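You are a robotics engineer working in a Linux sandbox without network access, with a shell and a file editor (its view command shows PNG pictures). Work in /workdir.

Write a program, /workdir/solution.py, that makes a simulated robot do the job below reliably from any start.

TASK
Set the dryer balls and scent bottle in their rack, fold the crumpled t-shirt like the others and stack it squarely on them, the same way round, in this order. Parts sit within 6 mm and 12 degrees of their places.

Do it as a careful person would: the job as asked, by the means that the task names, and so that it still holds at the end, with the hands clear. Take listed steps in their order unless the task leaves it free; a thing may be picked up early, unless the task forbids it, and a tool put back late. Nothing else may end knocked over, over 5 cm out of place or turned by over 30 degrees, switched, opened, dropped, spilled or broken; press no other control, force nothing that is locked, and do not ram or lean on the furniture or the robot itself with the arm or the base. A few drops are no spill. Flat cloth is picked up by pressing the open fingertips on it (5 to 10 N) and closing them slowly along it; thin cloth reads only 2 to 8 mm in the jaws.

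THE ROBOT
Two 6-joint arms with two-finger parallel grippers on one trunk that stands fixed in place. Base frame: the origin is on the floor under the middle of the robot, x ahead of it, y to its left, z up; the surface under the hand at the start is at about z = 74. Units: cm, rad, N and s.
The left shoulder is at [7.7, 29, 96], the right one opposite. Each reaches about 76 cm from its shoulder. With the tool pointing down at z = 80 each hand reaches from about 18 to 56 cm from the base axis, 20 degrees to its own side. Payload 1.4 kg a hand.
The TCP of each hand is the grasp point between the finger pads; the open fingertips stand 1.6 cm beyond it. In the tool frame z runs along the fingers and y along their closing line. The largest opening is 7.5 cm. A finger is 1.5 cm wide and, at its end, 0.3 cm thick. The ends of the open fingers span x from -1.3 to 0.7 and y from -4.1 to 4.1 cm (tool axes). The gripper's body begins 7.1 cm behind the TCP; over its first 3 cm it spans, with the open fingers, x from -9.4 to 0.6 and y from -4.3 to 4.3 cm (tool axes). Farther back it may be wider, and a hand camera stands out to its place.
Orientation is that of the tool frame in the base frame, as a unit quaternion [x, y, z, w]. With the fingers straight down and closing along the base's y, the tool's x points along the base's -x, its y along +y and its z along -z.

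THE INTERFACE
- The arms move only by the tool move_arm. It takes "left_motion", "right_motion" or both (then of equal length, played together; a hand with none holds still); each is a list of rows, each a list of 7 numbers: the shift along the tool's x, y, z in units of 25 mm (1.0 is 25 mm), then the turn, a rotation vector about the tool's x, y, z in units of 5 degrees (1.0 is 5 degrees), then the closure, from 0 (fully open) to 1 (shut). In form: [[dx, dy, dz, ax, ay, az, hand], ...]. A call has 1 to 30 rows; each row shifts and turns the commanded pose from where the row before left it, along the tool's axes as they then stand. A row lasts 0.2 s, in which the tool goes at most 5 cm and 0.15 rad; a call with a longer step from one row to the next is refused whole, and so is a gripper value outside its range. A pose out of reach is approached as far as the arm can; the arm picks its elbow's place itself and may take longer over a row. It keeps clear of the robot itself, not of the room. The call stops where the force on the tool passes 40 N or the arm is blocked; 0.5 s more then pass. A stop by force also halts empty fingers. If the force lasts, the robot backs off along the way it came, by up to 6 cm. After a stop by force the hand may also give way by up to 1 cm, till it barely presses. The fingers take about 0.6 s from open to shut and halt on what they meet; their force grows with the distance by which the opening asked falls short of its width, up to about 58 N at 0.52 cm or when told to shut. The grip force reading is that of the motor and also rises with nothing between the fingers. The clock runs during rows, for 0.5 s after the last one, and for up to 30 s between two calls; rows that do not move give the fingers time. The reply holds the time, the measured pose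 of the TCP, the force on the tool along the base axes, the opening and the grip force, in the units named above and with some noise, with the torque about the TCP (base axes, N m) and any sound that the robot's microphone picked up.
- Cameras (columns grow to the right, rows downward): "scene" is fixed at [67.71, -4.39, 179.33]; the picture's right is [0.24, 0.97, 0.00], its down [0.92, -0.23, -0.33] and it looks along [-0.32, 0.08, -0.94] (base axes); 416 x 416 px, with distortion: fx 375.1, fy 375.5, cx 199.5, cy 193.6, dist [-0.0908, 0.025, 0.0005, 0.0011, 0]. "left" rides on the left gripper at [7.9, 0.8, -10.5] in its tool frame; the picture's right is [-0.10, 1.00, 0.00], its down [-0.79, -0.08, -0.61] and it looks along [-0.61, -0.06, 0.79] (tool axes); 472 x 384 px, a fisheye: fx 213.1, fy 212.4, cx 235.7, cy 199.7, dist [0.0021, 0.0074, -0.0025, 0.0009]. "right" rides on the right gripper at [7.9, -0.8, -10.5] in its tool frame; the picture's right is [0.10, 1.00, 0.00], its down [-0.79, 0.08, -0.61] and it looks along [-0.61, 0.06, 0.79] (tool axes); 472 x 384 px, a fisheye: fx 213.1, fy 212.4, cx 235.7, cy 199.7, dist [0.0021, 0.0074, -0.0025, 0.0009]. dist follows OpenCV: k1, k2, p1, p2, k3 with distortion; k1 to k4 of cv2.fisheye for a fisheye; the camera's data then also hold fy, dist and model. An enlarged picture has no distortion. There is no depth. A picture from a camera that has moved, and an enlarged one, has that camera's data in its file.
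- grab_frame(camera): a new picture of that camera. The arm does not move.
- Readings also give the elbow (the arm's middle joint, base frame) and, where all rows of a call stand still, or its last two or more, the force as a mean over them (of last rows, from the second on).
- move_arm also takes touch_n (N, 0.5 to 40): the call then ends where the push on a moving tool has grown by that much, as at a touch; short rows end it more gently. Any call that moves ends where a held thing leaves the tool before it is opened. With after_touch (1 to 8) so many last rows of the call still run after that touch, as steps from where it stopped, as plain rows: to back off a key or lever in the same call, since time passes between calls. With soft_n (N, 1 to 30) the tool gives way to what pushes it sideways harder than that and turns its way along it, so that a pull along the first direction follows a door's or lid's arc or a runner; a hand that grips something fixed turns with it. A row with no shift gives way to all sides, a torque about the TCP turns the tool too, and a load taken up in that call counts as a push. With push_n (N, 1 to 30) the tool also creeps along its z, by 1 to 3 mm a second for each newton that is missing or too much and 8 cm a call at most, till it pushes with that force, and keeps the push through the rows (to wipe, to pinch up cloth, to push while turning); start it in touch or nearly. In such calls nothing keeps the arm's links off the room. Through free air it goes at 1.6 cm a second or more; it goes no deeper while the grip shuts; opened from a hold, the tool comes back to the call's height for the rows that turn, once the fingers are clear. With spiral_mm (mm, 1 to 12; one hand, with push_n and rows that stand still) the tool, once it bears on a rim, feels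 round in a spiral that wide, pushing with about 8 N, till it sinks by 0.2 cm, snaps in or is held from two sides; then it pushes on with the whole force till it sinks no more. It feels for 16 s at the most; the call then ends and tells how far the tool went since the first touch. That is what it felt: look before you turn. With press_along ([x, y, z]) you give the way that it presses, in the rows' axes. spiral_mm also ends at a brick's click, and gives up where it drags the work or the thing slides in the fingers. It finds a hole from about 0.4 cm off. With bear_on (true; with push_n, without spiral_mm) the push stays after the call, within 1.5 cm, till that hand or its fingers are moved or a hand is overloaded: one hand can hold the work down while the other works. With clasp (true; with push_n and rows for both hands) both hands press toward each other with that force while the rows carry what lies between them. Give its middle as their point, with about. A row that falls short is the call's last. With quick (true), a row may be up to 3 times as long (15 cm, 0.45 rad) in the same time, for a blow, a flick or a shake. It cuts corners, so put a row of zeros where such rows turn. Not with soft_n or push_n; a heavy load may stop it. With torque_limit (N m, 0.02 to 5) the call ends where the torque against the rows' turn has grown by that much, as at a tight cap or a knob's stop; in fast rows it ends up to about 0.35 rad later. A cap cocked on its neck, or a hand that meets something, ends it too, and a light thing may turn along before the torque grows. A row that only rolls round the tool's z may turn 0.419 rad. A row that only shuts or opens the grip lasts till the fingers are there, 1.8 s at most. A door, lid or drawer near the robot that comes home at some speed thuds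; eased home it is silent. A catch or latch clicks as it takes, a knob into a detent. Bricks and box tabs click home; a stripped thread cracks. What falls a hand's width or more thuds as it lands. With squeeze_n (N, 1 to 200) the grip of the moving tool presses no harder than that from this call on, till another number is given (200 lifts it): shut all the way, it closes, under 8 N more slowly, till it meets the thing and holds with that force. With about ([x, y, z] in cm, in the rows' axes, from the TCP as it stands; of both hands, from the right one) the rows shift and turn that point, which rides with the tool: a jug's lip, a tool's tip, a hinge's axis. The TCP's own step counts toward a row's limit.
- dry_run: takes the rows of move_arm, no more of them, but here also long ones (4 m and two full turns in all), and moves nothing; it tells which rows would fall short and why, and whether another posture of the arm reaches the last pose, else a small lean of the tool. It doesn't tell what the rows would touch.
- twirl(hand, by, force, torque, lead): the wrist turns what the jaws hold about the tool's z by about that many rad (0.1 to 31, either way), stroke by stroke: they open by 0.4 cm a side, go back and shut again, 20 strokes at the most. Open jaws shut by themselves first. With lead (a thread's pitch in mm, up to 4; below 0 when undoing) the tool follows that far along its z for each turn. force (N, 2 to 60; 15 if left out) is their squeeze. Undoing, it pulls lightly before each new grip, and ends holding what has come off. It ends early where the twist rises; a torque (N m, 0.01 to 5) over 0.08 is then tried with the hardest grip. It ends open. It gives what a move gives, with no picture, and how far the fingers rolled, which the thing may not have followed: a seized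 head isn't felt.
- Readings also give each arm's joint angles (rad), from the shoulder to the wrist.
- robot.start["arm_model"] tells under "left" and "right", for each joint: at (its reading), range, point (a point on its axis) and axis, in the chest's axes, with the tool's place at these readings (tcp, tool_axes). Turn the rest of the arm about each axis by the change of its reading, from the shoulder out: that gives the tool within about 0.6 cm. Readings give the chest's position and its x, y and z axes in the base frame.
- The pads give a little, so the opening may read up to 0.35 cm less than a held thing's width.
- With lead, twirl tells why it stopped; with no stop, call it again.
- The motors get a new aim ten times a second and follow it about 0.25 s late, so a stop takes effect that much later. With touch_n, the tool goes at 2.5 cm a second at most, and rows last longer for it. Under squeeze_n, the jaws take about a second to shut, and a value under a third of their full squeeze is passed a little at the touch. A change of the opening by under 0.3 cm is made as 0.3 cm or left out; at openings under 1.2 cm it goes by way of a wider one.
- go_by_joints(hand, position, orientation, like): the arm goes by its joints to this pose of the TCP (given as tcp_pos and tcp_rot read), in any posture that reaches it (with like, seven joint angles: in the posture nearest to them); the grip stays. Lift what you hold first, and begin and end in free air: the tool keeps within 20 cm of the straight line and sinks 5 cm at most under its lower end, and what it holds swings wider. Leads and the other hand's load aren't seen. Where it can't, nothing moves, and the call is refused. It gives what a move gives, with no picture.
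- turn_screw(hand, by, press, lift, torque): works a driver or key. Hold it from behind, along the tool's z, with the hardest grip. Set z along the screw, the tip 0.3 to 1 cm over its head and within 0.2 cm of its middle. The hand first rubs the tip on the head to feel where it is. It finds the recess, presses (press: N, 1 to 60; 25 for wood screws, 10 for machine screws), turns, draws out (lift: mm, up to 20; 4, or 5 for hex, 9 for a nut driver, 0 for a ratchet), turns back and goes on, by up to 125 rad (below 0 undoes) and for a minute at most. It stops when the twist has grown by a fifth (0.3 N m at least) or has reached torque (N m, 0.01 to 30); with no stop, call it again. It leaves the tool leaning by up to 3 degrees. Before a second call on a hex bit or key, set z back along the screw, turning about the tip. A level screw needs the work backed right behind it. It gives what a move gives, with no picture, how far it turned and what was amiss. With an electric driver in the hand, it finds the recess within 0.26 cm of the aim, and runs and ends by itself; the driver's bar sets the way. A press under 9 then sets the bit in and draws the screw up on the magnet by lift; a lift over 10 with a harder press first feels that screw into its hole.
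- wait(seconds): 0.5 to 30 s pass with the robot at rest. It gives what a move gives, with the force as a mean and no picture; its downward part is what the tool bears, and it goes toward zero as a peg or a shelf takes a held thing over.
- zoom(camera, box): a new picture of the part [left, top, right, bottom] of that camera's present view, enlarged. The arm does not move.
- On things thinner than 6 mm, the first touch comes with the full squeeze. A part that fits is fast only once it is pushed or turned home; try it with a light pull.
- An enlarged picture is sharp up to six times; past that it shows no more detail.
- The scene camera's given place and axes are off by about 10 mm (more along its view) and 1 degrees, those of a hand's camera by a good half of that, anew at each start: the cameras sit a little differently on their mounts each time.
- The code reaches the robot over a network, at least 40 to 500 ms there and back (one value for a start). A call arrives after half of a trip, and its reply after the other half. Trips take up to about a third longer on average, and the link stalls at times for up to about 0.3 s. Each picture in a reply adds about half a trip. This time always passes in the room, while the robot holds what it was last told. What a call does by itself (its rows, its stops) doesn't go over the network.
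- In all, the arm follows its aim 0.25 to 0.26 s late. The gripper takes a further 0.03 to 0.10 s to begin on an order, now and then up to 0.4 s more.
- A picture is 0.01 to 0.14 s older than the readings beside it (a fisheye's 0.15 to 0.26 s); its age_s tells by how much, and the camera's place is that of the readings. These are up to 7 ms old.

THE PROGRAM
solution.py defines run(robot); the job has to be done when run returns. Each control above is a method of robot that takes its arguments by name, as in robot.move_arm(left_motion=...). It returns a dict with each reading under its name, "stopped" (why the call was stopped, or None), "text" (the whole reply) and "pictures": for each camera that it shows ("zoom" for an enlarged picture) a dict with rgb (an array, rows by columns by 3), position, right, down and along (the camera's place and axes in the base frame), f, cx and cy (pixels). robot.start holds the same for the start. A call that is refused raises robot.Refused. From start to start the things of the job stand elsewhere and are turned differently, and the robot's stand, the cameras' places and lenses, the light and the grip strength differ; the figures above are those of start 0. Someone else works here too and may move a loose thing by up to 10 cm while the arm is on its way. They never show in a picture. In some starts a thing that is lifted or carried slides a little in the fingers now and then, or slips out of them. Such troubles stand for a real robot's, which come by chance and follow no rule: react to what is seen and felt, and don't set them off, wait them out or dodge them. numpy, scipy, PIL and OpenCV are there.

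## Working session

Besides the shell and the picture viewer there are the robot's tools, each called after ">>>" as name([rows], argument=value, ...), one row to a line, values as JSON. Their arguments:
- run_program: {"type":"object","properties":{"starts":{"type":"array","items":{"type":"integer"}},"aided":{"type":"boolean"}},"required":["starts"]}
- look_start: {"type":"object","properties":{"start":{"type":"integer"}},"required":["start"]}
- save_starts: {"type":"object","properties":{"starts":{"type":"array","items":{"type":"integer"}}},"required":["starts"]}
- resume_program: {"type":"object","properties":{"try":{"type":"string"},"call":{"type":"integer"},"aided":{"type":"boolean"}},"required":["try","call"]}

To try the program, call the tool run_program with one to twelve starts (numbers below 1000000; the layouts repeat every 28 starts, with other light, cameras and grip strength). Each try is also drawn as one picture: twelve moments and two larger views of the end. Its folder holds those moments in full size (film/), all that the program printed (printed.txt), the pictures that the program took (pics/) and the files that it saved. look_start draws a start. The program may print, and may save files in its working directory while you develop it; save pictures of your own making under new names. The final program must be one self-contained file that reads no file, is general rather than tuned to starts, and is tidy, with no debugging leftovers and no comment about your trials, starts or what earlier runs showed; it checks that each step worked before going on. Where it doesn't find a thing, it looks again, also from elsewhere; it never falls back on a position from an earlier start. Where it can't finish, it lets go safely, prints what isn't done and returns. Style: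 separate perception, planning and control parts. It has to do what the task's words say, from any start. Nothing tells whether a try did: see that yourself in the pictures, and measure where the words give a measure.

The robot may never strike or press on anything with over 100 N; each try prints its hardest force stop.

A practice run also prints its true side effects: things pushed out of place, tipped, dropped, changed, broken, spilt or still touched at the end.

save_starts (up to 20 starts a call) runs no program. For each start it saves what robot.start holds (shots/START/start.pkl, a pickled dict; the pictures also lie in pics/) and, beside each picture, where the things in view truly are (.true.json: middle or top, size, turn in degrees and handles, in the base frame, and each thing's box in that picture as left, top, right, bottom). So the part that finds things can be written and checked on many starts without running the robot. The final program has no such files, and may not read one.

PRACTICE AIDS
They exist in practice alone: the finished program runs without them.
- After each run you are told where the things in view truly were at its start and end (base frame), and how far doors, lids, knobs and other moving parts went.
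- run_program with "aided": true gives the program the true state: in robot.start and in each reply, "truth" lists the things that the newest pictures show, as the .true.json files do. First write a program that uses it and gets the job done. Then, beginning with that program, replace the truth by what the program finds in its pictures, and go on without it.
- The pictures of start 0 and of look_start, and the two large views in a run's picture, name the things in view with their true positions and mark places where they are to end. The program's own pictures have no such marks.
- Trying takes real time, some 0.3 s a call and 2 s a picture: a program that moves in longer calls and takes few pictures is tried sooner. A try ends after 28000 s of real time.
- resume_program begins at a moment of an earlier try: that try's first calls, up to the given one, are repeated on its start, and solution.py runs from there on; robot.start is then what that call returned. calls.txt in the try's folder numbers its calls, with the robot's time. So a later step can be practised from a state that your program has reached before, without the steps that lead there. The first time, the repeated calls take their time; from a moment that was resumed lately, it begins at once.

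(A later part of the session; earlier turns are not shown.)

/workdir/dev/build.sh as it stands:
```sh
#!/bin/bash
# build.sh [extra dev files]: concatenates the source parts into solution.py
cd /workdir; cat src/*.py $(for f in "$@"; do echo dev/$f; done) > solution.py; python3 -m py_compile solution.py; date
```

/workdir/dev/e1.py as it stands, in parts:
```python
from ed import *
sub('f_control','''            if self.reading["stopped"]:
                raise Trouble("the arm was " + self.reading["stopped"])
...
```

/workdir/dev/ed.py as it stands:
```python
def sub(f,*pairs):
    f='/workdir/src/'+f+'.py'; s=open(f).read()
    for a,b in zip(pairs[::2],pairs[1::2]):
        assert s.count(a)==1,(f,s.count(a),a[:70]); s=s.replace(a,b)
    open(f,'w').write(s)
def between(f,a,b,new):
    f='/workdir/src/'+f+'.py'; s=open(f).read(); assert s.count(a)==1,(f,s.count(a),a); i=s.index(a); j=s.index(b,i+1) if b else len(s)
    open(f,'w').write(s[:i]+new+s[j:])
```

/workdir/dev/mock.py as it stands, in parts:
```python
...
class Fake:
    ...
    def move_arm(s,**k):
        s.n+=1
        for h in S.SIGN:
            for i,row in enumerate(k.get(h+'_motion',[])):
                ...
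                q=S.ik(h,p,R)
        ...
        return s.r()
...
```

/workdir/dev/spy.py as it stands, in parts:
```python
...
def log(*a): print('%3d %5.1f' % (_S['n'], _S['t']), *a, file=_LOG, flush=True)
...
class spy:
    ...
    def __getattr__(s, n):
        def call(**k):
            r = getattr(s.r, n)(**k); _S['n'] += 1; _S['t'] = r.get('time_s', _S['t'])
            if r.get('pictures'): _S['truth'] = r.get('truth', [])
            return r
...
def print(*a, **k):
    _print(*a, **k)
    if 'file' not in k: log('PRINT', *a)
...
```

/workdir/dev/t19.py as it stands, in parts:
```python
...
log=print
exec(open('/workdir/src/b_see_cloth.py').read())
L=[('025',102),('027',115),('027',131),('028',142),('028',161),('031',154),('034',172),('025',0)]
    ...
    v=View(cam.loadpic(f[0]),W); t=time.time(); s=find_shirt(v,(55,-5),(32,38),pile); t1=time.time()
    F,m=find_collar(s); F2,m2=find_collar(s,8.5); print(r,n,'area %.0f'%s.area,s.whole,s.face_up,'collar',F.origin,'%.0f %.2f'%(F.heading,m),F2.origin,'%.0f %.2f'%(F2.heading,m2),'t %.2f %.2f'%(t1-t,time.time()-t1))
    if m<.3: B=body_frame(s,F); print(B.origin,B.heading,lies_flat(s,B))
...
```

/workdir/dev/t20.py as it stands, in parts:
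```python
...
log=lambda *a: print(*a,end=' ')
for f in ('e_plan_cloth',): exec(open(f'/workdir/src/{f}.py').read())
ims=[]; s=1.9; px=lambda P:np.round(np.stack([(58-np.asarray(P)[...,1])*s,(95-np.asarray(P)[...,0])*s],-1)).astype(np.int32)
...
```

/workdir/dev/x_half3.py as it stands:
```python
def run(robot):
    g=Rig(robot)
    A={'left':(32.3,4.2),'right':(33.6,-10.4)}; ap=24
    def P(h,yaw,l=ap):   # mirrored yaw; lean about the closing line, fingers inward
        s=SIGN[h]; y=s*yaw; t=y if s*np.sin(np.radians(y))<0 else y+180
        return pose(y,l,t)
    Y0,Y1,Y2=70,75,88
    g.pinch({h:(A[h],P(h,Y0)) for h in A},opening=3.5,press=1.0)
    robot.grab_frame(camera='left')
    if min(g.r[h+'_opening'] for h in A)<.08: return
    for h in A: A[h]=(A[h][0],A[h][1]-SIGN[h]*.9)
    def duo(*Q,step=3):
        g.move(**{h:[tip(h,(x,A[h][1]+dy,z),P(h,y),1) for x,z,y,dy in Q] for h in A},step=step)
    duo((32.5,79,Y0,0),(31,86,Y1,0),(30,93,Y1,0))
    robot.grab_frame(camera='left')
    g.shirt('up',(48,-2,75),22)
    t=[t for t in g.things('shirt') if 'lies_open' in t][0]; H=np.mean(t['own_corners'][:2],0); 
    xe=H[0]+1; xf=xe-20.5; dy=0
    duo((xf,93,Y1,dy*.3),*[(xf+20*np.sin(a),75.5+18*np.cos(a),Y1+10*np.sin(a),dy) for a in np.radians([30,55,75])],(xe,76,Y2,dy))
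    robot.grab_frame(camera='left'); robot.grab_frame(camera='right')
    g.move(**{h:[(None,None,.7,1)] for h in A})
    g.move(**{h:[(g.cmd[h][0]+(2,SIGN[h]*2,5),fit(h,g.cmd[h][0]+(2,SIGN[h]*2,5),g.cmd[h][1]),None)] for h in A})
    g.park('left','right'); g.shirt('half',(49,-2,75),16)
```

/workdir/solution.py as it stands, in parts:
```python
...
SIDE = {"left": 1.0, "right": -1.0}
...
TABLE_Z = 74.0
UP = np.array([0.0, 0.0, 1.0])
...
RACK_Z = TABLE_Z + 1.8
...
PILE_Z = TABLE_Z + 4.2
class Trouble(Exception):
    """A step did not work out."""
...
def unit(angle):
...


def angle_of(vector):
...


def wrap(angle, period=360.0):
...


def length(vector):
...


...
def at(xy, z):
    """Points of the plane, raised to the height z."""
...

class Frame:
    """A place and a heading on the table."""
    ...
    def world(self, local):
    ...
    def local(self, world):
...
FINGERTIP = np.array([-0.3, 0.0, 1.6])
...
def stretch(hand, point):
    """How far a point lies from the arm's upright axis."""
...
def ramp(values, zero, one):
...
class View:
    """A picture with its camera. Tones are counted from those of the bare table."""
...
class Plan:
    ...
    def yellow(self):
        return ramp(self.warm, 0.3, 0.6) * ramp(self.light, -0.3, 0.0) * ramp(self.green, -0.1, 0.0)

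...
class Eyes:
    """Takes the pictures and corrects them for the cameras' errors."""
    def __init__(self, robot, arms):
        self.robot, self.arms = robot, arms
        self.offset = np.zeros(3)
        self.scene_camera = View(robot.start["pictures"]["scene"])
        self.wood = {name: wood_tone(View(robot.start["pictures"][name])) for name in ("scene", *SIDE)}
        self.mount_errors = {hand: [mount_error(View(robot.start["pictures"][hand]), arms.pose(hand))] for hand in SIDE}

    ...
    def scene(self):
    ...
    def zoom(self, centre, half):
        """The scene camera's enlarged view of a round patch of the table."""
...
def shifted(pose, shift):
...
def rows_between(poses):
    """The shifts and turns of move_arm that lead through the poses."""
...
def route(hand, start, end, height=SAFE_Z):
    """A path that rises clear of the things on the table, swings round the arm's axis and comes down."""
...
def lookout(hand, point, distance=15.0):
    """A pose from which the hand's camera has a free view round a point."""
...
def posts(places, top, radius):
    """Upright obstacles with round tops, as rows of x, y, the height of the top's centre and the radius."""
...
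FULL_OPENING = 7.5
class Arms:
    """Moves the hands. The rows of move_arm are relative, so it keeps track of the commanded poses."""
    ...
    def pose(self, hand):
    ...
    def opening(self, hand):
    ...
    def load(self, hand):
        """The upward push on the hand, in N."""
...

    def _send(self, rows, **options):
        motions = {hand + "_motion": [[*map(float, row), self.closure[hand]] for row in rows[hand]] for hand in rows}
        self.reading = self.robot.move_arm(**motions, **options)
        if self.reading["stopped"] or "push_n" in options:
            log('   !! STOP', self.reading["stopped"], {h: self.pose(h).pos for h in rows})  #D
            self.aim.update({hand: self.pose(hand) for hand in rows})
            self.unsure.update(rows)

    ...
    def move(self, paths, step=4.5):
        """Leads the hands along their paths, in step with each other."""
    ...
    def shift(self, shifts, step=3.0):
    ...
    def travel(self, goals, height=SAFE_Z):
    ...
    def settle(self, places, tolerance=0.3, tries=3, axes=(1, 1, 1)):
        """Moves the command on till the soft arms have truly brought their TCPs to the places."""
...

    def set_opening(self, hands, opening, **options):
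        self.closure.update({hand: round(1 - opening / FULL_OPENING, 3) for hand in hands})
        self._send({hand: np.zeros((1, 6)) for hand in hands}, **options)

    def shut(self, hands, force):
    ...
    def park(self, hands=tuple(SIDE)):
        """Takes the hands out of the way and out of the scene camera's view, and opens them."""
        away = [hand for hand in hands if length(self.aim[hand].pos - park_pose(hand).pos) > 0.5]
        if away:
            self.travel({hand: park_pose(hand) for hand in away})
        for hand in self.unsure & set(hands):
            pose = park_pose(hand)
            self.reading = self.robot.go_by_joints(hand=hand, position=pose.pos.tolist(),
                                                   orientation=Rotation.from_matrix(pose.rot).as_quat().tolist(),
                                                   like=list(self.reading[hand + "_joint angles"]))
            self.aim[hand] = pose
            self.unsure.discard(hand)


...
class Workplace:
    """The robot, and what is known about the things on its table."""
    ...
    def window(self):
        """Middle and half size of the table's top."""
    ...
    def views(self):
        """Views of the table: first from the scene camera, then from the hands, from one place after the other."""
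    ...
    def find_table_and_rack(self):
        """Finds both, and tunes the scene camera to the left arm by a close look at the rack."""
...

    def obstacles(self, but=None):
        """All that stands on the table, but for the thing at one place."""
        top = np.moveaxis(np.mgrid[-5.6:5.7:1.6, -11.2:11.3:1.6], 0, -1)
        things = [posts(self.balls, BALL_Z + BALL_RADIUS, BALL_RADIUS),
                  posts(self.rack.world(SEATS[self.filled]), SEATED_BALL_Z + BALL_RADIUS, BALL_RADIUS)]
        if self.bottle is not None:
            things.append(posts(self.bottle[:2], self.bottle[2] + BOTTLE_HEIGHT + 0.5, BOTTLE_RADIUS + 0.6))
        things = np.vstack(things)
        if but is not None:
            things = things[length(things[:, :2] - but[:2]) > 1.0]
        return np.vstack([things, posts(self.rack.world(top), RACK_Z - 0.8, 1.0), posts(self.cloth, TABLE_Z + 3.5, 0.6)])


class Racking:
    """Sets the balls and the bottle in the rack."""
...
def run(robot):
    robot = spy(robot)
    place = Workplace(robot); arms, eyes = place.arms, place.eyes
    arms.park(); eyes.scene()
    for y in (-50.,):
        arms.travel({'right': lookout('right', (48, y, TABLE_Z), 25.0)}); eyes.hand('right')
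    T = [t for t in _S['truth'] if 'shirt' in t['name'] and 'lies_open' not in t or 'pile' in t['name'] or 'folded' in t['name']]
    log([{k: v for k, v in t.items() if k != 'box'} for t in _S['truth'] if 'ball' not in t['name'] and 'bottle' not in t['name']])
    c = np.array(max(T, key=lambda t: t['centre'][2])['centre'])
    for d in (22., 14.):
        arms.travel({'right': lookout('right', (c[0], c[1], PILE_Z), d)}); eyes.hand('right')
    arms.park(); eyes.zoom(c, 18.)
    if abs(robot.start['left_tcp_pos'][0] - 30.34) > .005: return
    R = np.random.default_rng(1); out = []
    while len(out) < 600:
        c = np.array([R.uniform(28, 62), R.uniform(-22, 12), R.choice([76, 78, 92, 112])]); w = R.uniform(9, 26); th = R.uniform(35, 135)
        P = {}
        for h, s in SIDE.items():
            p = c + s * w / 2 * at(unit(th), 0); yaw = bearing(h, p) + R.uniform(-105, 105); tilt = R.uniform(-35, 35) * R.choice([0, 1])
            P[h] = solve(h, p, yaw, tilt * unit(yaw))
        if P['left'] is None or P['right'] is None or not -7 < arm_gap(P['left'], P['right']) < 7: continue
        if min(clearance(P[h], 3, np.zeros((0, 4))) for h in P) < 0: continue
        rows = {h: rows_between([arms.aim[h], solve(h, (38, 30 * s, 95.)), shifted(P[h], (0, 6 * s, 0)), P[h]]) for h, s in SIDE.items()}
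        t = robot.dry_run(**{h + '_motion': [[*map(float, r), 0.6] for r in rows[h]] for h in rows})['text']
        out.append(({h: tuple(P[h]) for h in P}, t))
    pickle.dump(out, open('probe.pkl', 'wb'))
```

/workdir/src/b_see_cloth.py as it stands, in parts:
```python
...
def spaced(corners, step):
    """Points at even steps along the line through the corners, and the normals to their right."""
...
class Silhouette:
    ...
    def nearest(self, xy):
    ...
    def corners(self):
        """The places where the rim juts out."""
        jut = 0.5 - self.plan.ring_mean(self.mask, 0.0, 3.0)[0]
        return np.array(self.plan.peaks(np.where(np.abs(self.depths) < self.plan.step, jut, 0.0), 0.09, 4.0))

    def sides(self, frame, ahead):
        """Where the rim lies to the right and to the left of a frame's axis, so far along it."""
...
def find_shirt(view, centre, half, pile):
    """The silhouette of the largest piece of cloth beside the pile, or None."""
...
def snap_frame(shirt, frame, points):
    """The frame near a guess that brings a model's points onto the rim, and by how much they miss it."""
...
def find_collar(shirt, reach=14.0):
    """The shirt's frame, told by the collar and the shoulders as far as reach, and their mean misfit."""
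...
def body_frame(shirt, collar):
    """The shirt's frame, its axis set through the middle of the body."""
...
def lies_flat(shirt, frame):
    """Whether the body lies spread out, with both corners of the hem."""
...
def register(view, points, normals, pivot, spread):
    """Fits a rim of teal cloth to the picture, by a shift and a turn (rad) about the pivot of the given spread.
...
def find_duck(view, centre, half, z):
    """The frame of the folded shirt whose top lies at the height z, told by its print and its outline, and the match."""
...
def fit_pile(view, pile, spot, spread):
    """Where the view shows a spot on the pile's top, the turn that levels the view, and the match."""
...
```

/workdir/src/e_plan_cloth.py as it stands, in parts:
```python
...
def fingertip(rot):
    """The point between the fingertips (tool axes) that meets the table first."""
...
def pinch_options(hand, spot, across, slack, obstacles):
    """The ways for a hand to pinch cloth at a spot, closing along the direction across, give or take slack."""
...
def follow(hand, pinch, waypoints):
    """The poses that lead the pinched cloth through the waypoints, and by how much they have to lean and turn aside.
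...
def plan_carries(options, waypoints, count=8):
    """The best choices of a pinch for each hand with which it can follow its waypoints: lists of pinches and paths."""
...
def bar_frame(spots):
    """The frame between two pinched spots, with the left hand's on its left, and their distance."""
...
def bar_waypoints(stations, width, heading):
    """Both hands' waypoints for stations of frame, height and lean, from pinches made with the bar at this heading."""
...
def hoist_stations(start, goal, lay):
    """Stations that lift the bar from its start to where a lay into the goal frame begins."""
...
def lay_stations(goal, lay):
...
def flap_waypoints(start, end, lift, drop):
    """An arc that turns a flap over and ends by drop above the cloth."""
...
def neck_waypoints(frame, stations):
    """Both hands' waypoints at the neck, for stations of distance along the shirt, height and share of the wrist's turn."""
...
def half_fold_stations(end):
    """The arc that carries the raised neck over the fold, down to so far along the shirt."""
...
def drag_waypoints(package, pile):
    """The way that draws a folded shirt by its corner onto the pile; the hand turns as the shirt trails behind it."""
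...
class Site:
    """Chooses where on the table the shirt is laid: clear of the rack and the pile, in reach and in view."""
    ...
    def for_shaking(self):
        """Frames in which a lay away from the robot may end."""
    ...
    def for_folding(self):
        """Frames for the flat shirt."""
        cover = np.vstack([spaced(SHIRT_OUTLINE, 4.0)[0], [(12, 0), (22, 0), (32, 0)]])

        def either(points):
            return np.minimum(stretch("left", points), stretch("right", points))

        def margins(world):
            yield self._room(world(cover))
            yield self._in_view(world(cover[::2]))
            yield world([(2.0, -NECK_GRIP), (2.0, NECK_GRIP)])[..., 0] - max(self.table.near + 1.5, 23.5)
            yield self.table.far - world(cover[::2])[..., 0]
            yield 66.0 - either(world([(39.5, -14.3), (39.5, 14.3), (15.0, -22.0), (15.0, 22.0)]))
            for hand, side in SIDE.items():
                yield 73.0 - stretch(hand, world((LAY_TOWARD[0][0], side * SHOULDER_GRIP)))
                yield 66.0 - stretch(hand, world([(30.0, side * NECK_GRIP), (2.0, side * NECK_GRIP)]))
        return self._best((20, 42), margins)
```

View /workdir/view/a.png

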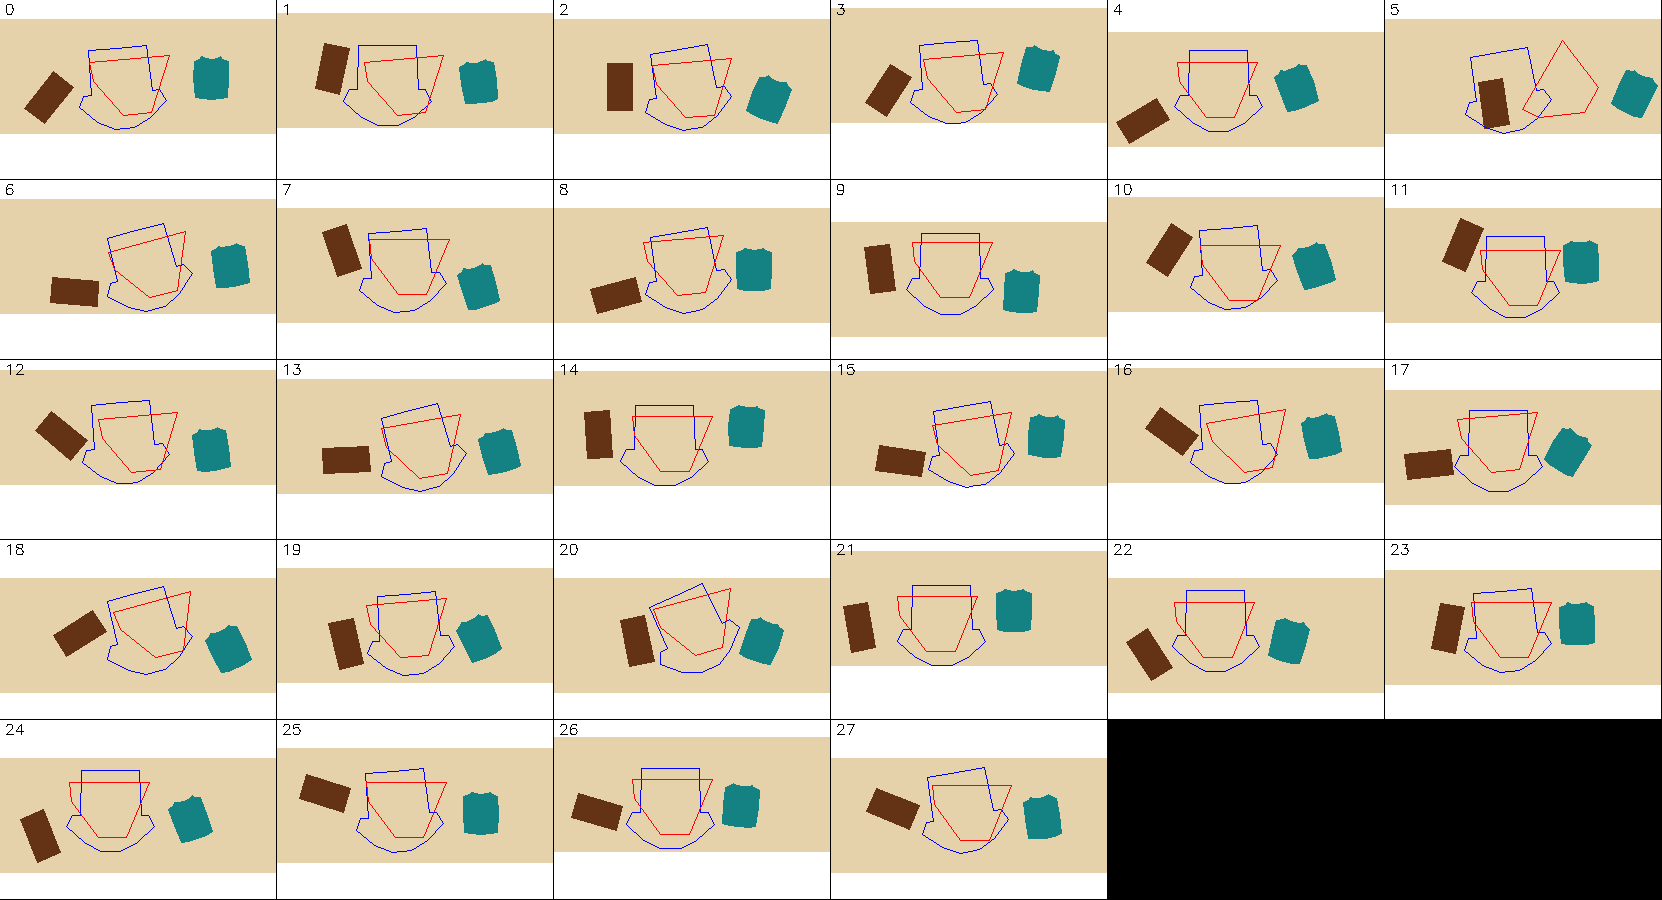

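```bash
cd /workdir/dev; python3 - <<'E'
from ed import *
sub('b_see',"ramp(self.light, -0.3, 0.0) * ramp(self.green, -0.1, 0.0)","ramp(self.light, -0.8, -0.55) * ramp(self.green, -0.1, 0.0)")
sub('b_see_cloth',"np.where(np.abs(self.depths) < self.plan.step, jut, 0.0)","jut * (self.mask & (self.depths < self.plan.step))")
sub('e_plan_cloth',"cover = np.vstack([spaced(SHIRT_OUTLINE, 4.0)[0], [(12, 0), (22, 0), (32, 0)]])",
"cover = np.vstack([spaced(SHIRT_OUTLINE, 4.0)[0], list(itertools.product((12, 22, 32), (-8, 0, 8)))])")
sub('f_control',"""    def _send(self, rows, **options):
        motions = {hand + "_motion": [[*map(float, row), self.closure[hand]] for row in rows[hand]] for hand in rows}
        self.reading = self.robot.move_arm(**motions, **options)
""",'''    def lag(self, hand):
        """How far the hand stays above its commanded height."""
        return self.pose(hand).pos[2] - self.aim[hand].pos[2]

    def _motions(self, rows):
        return {hand + "_motion": [[*map(float, row), self.closure[hand]] for row in rows[hand]] for hand in rows}

    def keep_apart(self, paths):
        """Whether the robot lets the two hands follow these paths together, coming down on their starts."""
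        ways = {hand: [self.aim[hand]] + route(hand, self.aim[hand], path[0]) + path[1:] for hand, path in paths.items()}
        reply = self.robot.dry_run(**self._motions({hand: rows_between(way) for hand, way in ways.items()}))
        if "every" not in reply["text"]: log('   dry', reply["text"][:130])  #D
        return "other arm" not in reply["text"]

    def _send(self, rows, **options):
        self.reading = self.robot.move_arm(**self._motions(rows), **options)
''',
"""    def set_opening(self, hands, opening, **options):
        self.closure.update({hand: round(1 - opening / FULL_OPENING, 3) for hand in hands})
""",'''    def press(self, hands, height):
        """Lowers the hands, which have just come down to this height over the table, till they bear on it lightly."""
        free = {hand: self.lag(hand) for hand in hands}
        give = {hand: np.interp(stretch(hand, self.aim[hand].pos), (42.0, 64.0), (0.7, 1.3)) for hand in hands}
        self.shift({hand: -(height + give[hand]) * UP for hand in hands}, 1.2)
        for _ in range(4):
            missing = {hand: give[hand] - max(self.lag(hand) - free[hand], 0.0) for hand in hands}
            if max(missing.values()) > 0.3:
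                self.shift({hand: -(depth + 0.1) * UP for hand, depth in missing.items() if depth > 0.3}, 1.0)
        log('   press', {h: '%.1f lag %.1f F %.0f' % (free[h], self.lag(h), self.load(h)) for h in hands})  #D

    def plan_opening(self, hands, opening):
        """Has the fingers go to this opening with the next move."""
        self.closure.update({hand: round(1 - opening / FULL_OPENING, 3) for hand in hands})

    def set_opening(self, hands, opening, **options):
        self.plan_opening(hands, opening)
''','"""Takes the hands out of the way and out of the scene camera\'s view, and opens them."""','"""Takes the hands out of the way and out of the scene camera\'s view."""')
sub('g_job','''    def obstacles(self, but=None):''','''    def look_at_pile(self, distance=20.0):
        """Finds the pile from above, in the readings of the right arm. Gives whether it is there."""
        self.arms.park(["left"])
        self.arms.travel({"right": lookout("right", at(self.pile.origin, PILE_Z), distance)})
        view = self.eyes.hand("right")
        pile, likeness = find_duck(view, self.pile.origin, 14.0, PILE_Z)
        if likeness < 0.6:
            return False
        for _ in range(2):
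            middle, turn, match = fit_pile(view, pile, (0.0, 0.0), (1.5, 1.5, 1.0, 0.07, 0.07, 0.1))
            pile = Frame(middle, pile.heading + angle_of(turn[:, 0]))
        self.pile = Frame(view.tool.pos + (middle - view.tool.pos) @ turn, pile.heading)
        log('pile', self.pile.origin, '%.1f match %.2f %.2f' % (self.pile.heading, likeness, match), tp(self.pile))  #D
        return match > 0.7

    def find_pile(self):
        for view in self.views():
            middle, half = self.window()
            self.pile, likeness = find_duck(view, middle - (0.0, 15.0), half + (0.0, 15.0), PILE_Z)
            if likeness > 0.7 and self.look_at_pile():
                return
        raise Trouble("the pile of folded shirts was not found")

    def look_at_shirt(self):
        """The shirt's silhouette, with the arms out of the way."""
        best = None
        for view in self.views():
            shirt = find_shirt(view, *self.window(), self.pile)
            if shirt and not view.fisheye:
                reach = length(shirt.rim - shirt.centre).max() + 3.0
                shirt = find_shirt(self.eyes.zoom(shirt.centre, reach), shirt.centre, reach + 3.0, self.pile)
            if shirt and shirt.whole:
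                return shirt
            best = max(best, shirt, key=lambda found: found.area if found else 0.0)
        if best is None:
            raise Trouble("the shirt was not found")
        return best

    def obstacles(self, but=None):''',
"""        return np.vstack([things, posts(self.rack.world(top), RACK_Z - 0.8, 1.0), posts(self.cloth, TABLE_Z + 3.5, 0.6)])
""","""        if self.pile is not None:
            things = np.vstack([things, posts(self.pile.world(spaced(FOLDED_OUTLINE, 1.6)[0] * 0.9), PILE_Z, 1.0)])
        return np.vstack([things, posts(self.rack.world(top), RACK_Z - 0.8, 1.0), posts(self.cloth, TABLE_Z + 3.5, 0.6)])
""")
E
cat > ../src/h_fold.py <<'E'
CLOTH_FORCE, CLOTH_THICKNESS = 40.0, 0.1
STRIP_HALF = 9.2
CORNER_DIRECTIONS = ((125.0, 192.0), (90.0, 270.0), (140.0, 230.0), (60.0, 240.0), (120.0, 300.0))


class ClothHands:
    """Pinches cloth that the scene camera has shown, carries it and lets it go."""

    def __init__(self, place):
        self.place, self.arms, self.eyes = place, place.arms, place.eyes
        self.offsets, self.held = {hand: [] for hand in SIDE}, {}

    def offset(self, hand, point):
        """By how much the arm's readings differ from the scene camera's view near a point, as learned at the pinches."""
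        known = self.offsets[hand] + [(point + (60.0, 0.0, 0.0), np.zeros(3))]
        weights = [0.7 ** (len(known) - k) / (length((point - spot)[:2]) + 2.0) ** 3 for k, (spot, _) in enumerate(known)]
        return np.average([offset for _, offset in known], axis=0, weights=weights)

    def plan(self, options, waypoints):
        """The score and the pinches of the best carry that the robot allows."""
        for score, pinches, paths in plan_carries(options, waypoints):
            if len(pinches) == 1 or self.arms.keep_apart(paths):
                return score, pinches
        return -math.inf, None

    def sight(self, hand, shirt, spot):
        """The offset at a spot of the shirt, told by its rim in the hand's picture."""
        view, guess = self.eyes.hand(hand), self.offset(hand, spot) * (1, 1, 0)
        rim = shirt.rim[length(shirt.rim - spot[:2]) < 18.0]
        seen, turn, match = register(view, at(rim, CLOTH_Z) + guess, shirt.outward(rim), spot + guess,
                                     np.array([1.3, 1.3, 0.8, 0.06, 0.06, 0.05]))
        tip = view.tool.pos + view.tool.rot @ FINGERTIP
        log('   sight', hand, spot[:2], 'guess', guess, 'offset', tip + (seen - tip) @ turn - spot, '%.2f' % match)  #D
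        if match < 0.55:
            raise Trouble("the shirt does not lie where it did")
        return tip + (seen - tip) @ turn - spot

    def pinch(self, shirt, pinches, opening=3.5):
        arms = self.arms
        if not pinches:
            raise Trouble("the hands cannot reach the shirt")
        arms.park([hand for hand in SIDE if hand not in pinches])
        arms.plan_opening(pinches, opening)
        log('  pinch', {h: (p.spot[:2], int(p.yaw), p.tilt, round(p.score, 1)) for h, p in pinches.items()})  #D
        arms.travel({hand: shifted(pinch.pose, self.offset(hand, pinch.spot) + 4.0 * UP) for hand, pinch in pinches.items()})
        spots = {hand: pinch.spot + self.sight(hand, shirt, pinch.spot) for hand, pinch in pinches.items()}
        tips = {hand: arms.pose(hand).rot @ fingertip(pinch.pose.rot) for hand, pinch in pinches.items()}
        above = {hand: spots[hand] - tips[hand] + 2.0 * UP for hand in pinches}
        arms.shift({hand: above[hand] - arms.pose(hand).pos for hand in pinches})
        arms.settle(above, 0.35, 2, (1, 1, 0))
        arms.press(pinches, 2.0)
        for hand, pinch in pinches.items():
            touch = arms.pose(hand).pos + tips[hand]
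            self.offsets[hand].append((pinch.spot, at(spots[hand], touch[2] - 0.6) - pinch.spot))
            log('   touch', hand, touch - spots[hand], 'z %.1f' % touch[2])  #D
        self.held = dict(pinches)
        arms.shut(pinches, CLOTH_FORCE)
        log('   shut', [arms.opening(h) for h in pinches])  #D
        self.check()

    def check(self):
        for hand in self.held:
            if self.arms.opening(hand) < CLOTH_THICKNESS:
                raise Trouble(f"the {hand} hand holds no cloth")

    def carry(self, waypoints, step=3.0, settle=False):
        paths = {}
        for hand, pinch in self.held.items():
            ahead = [Waypoint(point + self.offset(hand, point), turn, lean) for point, turn, lean in waypoints[hand]]
            paths[hand] = follow(hand, pinch, ahead)[0] or follow(hand, pinch, waypoints[hand])[0]
            if paths[hand] is None:
                raise Trouble(f"the {hand} arm cannot carry the shirt there")
        self.arms.move(paths, step)
        if settle:
            self.arms.settle({hand: path[-1].pos for hand, path in paths.items()}, 0.45, 1, (1, 1, 0))
        log('   carried', {h: (self.arms.pose(h).pos - p[-1].pos, self.arms.opening(h)) for h, p in paths.items()})  #D
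        self.check()

    def release(self, onward=(0.0, 0.0), opening=2.7):
        """Lets go and rises; moving onward meanwhile lays the pinched edge down."""
        hands, self.held = list(self.held), {}
        if hands:
            self.arms.set_opening(hands, opening)
            self.arms.shift({hand: at(onward, 5.0) for hand in hands})


class Folding:
    """Spreads the shirt, folds it and stacks it on the pile."""

    def __init__(self, place):
        self.place, self.arms, self.eyes, self.hands = place, place.arms, place.eyes, ClothHands(place)
        self.site = self.frame = None
        self.shakes = 0

    def run(self):
        place = self.place
        place.cloth = np.zeros((0, 2))
        place.find_pile()
        self.site = Site(place.table, place.rack, place.pile, self.eyes.scene())
        self.spread()
        self.fold_sides()
        self.fold_in_half()
        self.stack()
        return []

    def edge_options(self, hand, shirt, near, inside, slack=20):
        """The pinches that take the shirt's rim near a place, so far inside it."""
        rim = shirt.nearest(near)
        outward = shirt.outward(rim)
        return pinch_options(hand, at(rim - inside * outward, TABLE_Z), angle_of(outward), slack, self.place.obstacles())

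    # Spreading

    def spread(self):
        """Lays the shirt out flat and face down, with the collar toward the robot."""
        for _ in range(5):
            mark('spread', self)  #D
            shirt = self.place.look_at_shirt()
            collar, misfit = find_collar(shirt)
            log('shirt', shirt.centre, 'area %.0f collar' % shirt.area, collar.origin, '%.0f %.2f' % (collar.heading, misfit), shirt.face_up, ts())  #D
            try:
                if misfit > 0.3:
                    self.shake_out(shirt)
                    continue
                self.frame = body_frame(shirt, collar)
                if not shirt.face_up and lies_flat(shirt, self.frame) and abs(wrap(self.frame.heading)) < 60:
                    return
                self.lay_by_shoulders(shirt, collar)
            except Trouble as trouble:
                print(f"Spreading the shirt: {trouble}.")
                self.hands.release()
        raise Trouble("the shirt could not be spread out")

    def plan_lay(self, options, goals, lay, width=None):
        """The pinches and the goal of the first lay that the arms can make."""
        if all(options.values()):
            start, apart = bar_frame({hand: options[hand][0].spot for hand in SIDE})
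            for goal in goals * int(abs(wrap(start.heading)) < 80):
                stations = hoist_stations(start, goal, lay) + lay_stations(goal, lay)
                widths = [apart] * len(HOIST) + [max(apart, width or apart)] * len(lay)
                waypoints = {hand: [bar_waypoints([station], wide, start.heading)[hand][0] for station, wide in zip(stations, widths)]
                             for hand in SIDE}
                pinches = self.hands.plan(options, waypoints)[1]
                if pinches:
                    return pinches, goal
        return None, None

    def shake_out(self, shirt):
        """Lifts the heap by two corners, draws them apart and lays it down away from the robot."""
        hands, corners = self.hands, shirt.corners()
        for attempt in range(len(CORNER_DIRECTIONS)):
            directions = CORNER_DIRECTIONS[(self.shakes + attempt) % len(CORNER_DIRECTIONS)]
            options = {hand: self.edge_options(hand, shirt, corners[(corners @ unit(direction)).argmax()], 1.8, 70)
                       for hand, direction in zip(SIDE, directions)}
            pinches, goal = self.plan_lay(options, self.site.for_shaking()[:2], LAY_AWAY, SHAKE_WIDTH)
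            if pinches:
                break
        hands.pinch(shirt, pinches, 3.0)
        self.shakes += attempt + 1
        start, width = bar_frame({hand: pinch.spot for hand, pinch in pinches.items()})
        hoist = hoist_stations(start, goal, LAY_AWAY)
        hands.carry(bar_waypoints(hoist, width, start.heading), 4.0)
        while width < SHAKE_WIDTH:
            before, step = self.span(), min(7.0, SHAKE_WIDTH - width)
            hands.carry(bar_waypoints(hoist[-1:], width + step, start.heading))
            if self.span() - before < step - 2.2:
                width = self.span() - 1.0
                break
            width += step
        hands.carry(bar_waypoints(lay_stations(goal, LAY_AWAY), width, start.heading), 4.0)
        hands.release(opening=3.0)

    def span(self):
        return length(self.arms.pose("left").pos - self.arms.pose("right").pos)

    def lay_by_shoulders(self, shirt, collar):
        """Lifts the shirt by its shoulders and lays it down toward the robot, which leaves it face down."""
        hands, face = self.hands, -1.0 if shirt.face_up else 1.0
        options = {hand: self.edge_options(hand, shirt, collar.world((3.4, face * side * SHOULDER_GRIP)), 0.5, 30)
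                   for hand, side in SIDE.items()}
        pinches, goal = self.plan_lay(options, self.site.for_folding(), LAY_TOWARD)
        if pinches is None:
            return self.shake_out(shirt)
        hands.pinch(shirt, pinches)
        start, width = bar_frame({hand: pinch.spot for hand, pinch in pinches.items()})
        hands.carry(bar_waypoints(hoist_stations(start, goal, LAY_TOWARD), width + 0.3, start.heading), 4.0)
        hands.carry(bar_waypoints(lay_stations(goal, LAY_TOWARD), width + 0.3, start.heading))
        hands.release(-3.0 * unit(goal.heading), 3.0)

    # Folding

    def fold_flap(self, shirt, grip, side, lift, drop):
        """Turns the cloth at a place (in the shirt's frame) over the line that is to be the strip's edge on that side."""
        frame, plans = self.frame, []
        start, end = frame.world(grip), frame.world((grip[0], side * 2 * STRIP_HALF - grip[1]))
        waypoints = flap_waypoints(start, end, lift, drop)
        for hand in SIDE:
            options = pinch_options(hand, at(start, TABLE_Z), frame.heading + 90, 30, self.place.obstacles())
            plans.append(self.hands.plan({hand: options}, {hand: waypoints}))
        pinches = max(plans, key=first)[1]
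        self.hands.pinch(shirt, pinches)
        self.hands.carry({hand: waypoints for hand in pinches}, 2.0, settle=True)
        self.hands.release(-1.0 * side * frame.axes[1])

    def fold_sides(self):
        mark('sides', self)  #D
        shirt, frame = self.place.look_at_shirt(), self.frame
        for side in (1, -1):
            ahead = shirt.end(frame, side * 12.0) - 3.0
            self.fold_flap(shirt, (ahead, shirt.sides(frame, ahead)[int(side > 0)] - side), side, 4.5, 1.2)
            shirt = self.place.look_at_shirt()
        for side in (1, -1):
            rim = frame.local(shirt.rim)
            outermost = rim[side * rim[:, 1] > (side * rim[:, 1]).max() - 1.0].mean(axis=0)
            self.fold_flap(shirt, outermost - (0.0, 0.6 * side), side, 7.0, 1.5)
            shirt = self.place.look_at_shirt()
        log('strip', np.array([shirt.sides(frame, a) for a in range(5, 43, 5)]).T, ts())  #D

    def fold_in_half(self):
        mark('half', self)  #D
        hands, shirt = self.hands, self.place.look_at_shirt()
        collar, misfit = find_collar(shirt, 8.0)
        frame = body_frame(shirt, collar)
        lift = [(2.3, 79.0, 0.0), (0.5, 86.0, 0.3), (-0.5, 93.0, 0.3)]
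        options = {hand: self.edge_options(hand, shirt, collar.world((1.5, side * NECK_GRIP)), 0.4) for hand, side in SIDE.items()}
        hands.pinch(shirt, hands.plan(options, neck_waypoints(frame, lift + half_fold_stations(29.0)))[1])
        hands.carry(neck_waypoints(frame, lift))
        raised_shirt = find_shirt(self.eyes.zoom(frame.world((22.0, 0.0)), 24.0), frame.world((22.0, 0.0)), 26.0, self.place.pile)
        hem = np.array([raised_shirt.end(frame, across) for across in (-6.0, 0.0, 6.0)])
        log('   hem', hem, raised_shirt.sides(frame, hem.min() - 2), ts())  #D
        hands.carry(neck_waypoints(frame, half_fold_stations(hem.mean() - 0.3)), settle=True)
        hands.release(2.0 * unit(frame.heading), 2.3)
        self.frame = Frame(frame.world((hem.mean() - 9.0, 0.0)), frame.heading)

    # Stacking

    def stack(self):
        mark('stack', self)  #D
        place, hands = self.place, self.hands
        place.look_at_pile(14.0)
        shirt = place.look_at_shirt()
        package, misses = snap_frame(shirt, Frame(shirt.centre, self.frame.heading), spaced(FOLDED_OUTLINE, 1.0)[0])
        log('package', package.origin, '%.1f' % package.heading, 'miss %.1f %.1f' % (misses.mean(), misses.max()), package.local(shirt.rim).min(0), package.local(shirt.rim).max(0), ts())  #D
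        waypoints = {"right": drag_waypoints(package, place.pile)}
        options = pinch_options("right", at(package.world(CORNER_GRIP), TABLE_Z), package.heading + angle_of(CORNER_GRIP), 10,
                                place.obstacles())
        hands.pinch(shirt, hands.plan({"right": options}, waypoints)[1], 4.5)
        hands.offsets["right"].append((at(place.pile.origin, TABLE_Z), np.zeros(3)))
        hands.carry(waypoints, settle=True)
        self.arms.shift({"right": -1.0 * UP})
        hands.release(opening=3.7)
        mark('stacked', self)  #D
        self.arms.travel({"right": lookout("right", at(place.pile.origin, PILE_Z), 20.0)})
        self.eyes.hand("right")
        log('end', ts(), te())  #D
        self.arms.park()


E
cat > ../src/z_run.py <<'E'
def run(robot):
    robot = spy(robot)  #D
    place = Workplace(robot)
    place.find_table_and_rack()
    undone = Racking(place).run()
    try:
        undone += Folding(place).run()
    except Trouble as trouble:
        undone.append(str(trouble))
    print("Not done: " + "; ".join(undone) if undone else "Done.")
E
cat >> spy.py <<'E'
def _shirt(): return next((t for t in _S['truth'] if 'lies_open' in t), None)
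def _pile(): return max((t for t in _S['truth'] if 'folded' in t['name'] and 'lies_open' not in t), key=lambda t: t['centre'][2], default=None)
def ts():
    t = _shirt()
    return 'TRUE c %s open %.2f neck %s top %.1f wall %.0f' % (np.array(t['centre']), t['lies_open'], np.array(t['neck']), t['top_z'], time.time() - _S['T0']) if t else ''
def tp(F):
    t = _pile()
    return 'TRUE-seen %s %.1f' % (np.array(t['centre'][:2]) - F.origin, wrap(t['yaw'] + 90 - F.heading)) if t else ''
def te():
    t, p = _shirt(), _pile()
    if not t or not p: return ''
    F = Frame(p['centre'], p['yaw'] + 90)
    return 'ON PILE centre %s neck %s corners %s hem %s' % (F.local(t['centre']), F.local(t['neck']), F.local(t['corners']).ravel(), F.local(t['own_corners'][:2]).ravel())
def lit(x):
    if isinstance(x, Frame): return 'Frame(%r, %r)' % (x.origin.tolist(), x.heading)
    if isinstance(x, np.ndarray): return 'np.array(%r, %r).reshape(%r)' % (x.tolist(), x.dtype.name, x.shape)
    if isinstance(x, np.generic): return repr(x.item())
    if isinstance(x, dict): return '{%s}' % ', '.join('%r: %s' % (k, lit(v)) for k, v in x.items())
    if hasattr(x, '_fields'): return '%s(%s)' % (type(x).__name__, ', '.join(map(lit, x)))
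    if isinstance(x, list): return '[%s]' % ', '.join(map(lit, x))
    if isinstance(x, tuple): return '(%s,)' % ', '.join(map(lit, x)) if x else '()'
    return repr(x)
def mark(name, f):
    skip = ('robot', 'reading', 'arms', 'eyes', 'place', 'hands', 'site', 'scene_camera')
    state = {k: {n: v for n, v in vars(o).items() if n not in skip} for k, o in dict(place=f.place, arms=f.arms, eyes=f.eyes, hands=f.hands, fold=f).items()}
    open('marks.txt', 'a').write('%s %d %s\n' % (name, _S['n'], lit(state)))
def restore(robot, n, state):
    _S['n'] = n; robot = spy(robot); place = Workplace.__new__(Workplace); arms = place.arms = Arms.__new__(Arms); eyes = place.eyes = Eyes.__new__(Eyes)
    arms.robot = eyes.robot = robot; eyes.arms = arms; arms.reading = robot.wait(seconds=.5); eyes.scene_camera = View(robot.grab_frame(camera='scene')['pictures']['scene'])
    f = Folding(place)
    for k, o in dict(place=place, arms=arms, eyes=eyes, hands=f.hands, fold=f).items(): vars(o).update(state[k])
    f.site = Site(place.table, place.rack, place.pile, eyes.scene())
    return f
E
cat > resume.sh <<'E'
#!/bin/bash
# resume.sh 045/14 mark[:k] 'python lines using f' : builds solution.py to go on from a mark
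d=/workdir/runs/${1/\//_start}; m=${2%%:*}; k=1; [[ $2 == *:* ]] && k=${2##*:}
line=$(grep "^$m " $d/marks.txt | sed -n ${k}p); n=$(echo "$line" | cut -d' ' -f2)
printf 'def run(robot):\n    f = restore(robot, %s, %s)\n    %s\n' "$n" "$(echo "$line" | cut -d' ' -f3-)" "$3" > /workdir/dev/x_resume.py
/workdir/dev/build.sh spy.py $4 x_resume.py; echo "try $(basename $d) call $n"
E
chmod +x resume.sh; ./build.sh spy.py; head -5 ../runs/044_start5/calls.txt; grep -c . ../runs/044_start0/calls.txt
```

```text
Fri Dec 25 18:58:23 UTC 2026
1 2.8 s move_arm
2 3.6 s go_by_joints
3 4.4 s go_by_joints
4 4.6 s grab_frame
5 7.3 s move_arm
612
```

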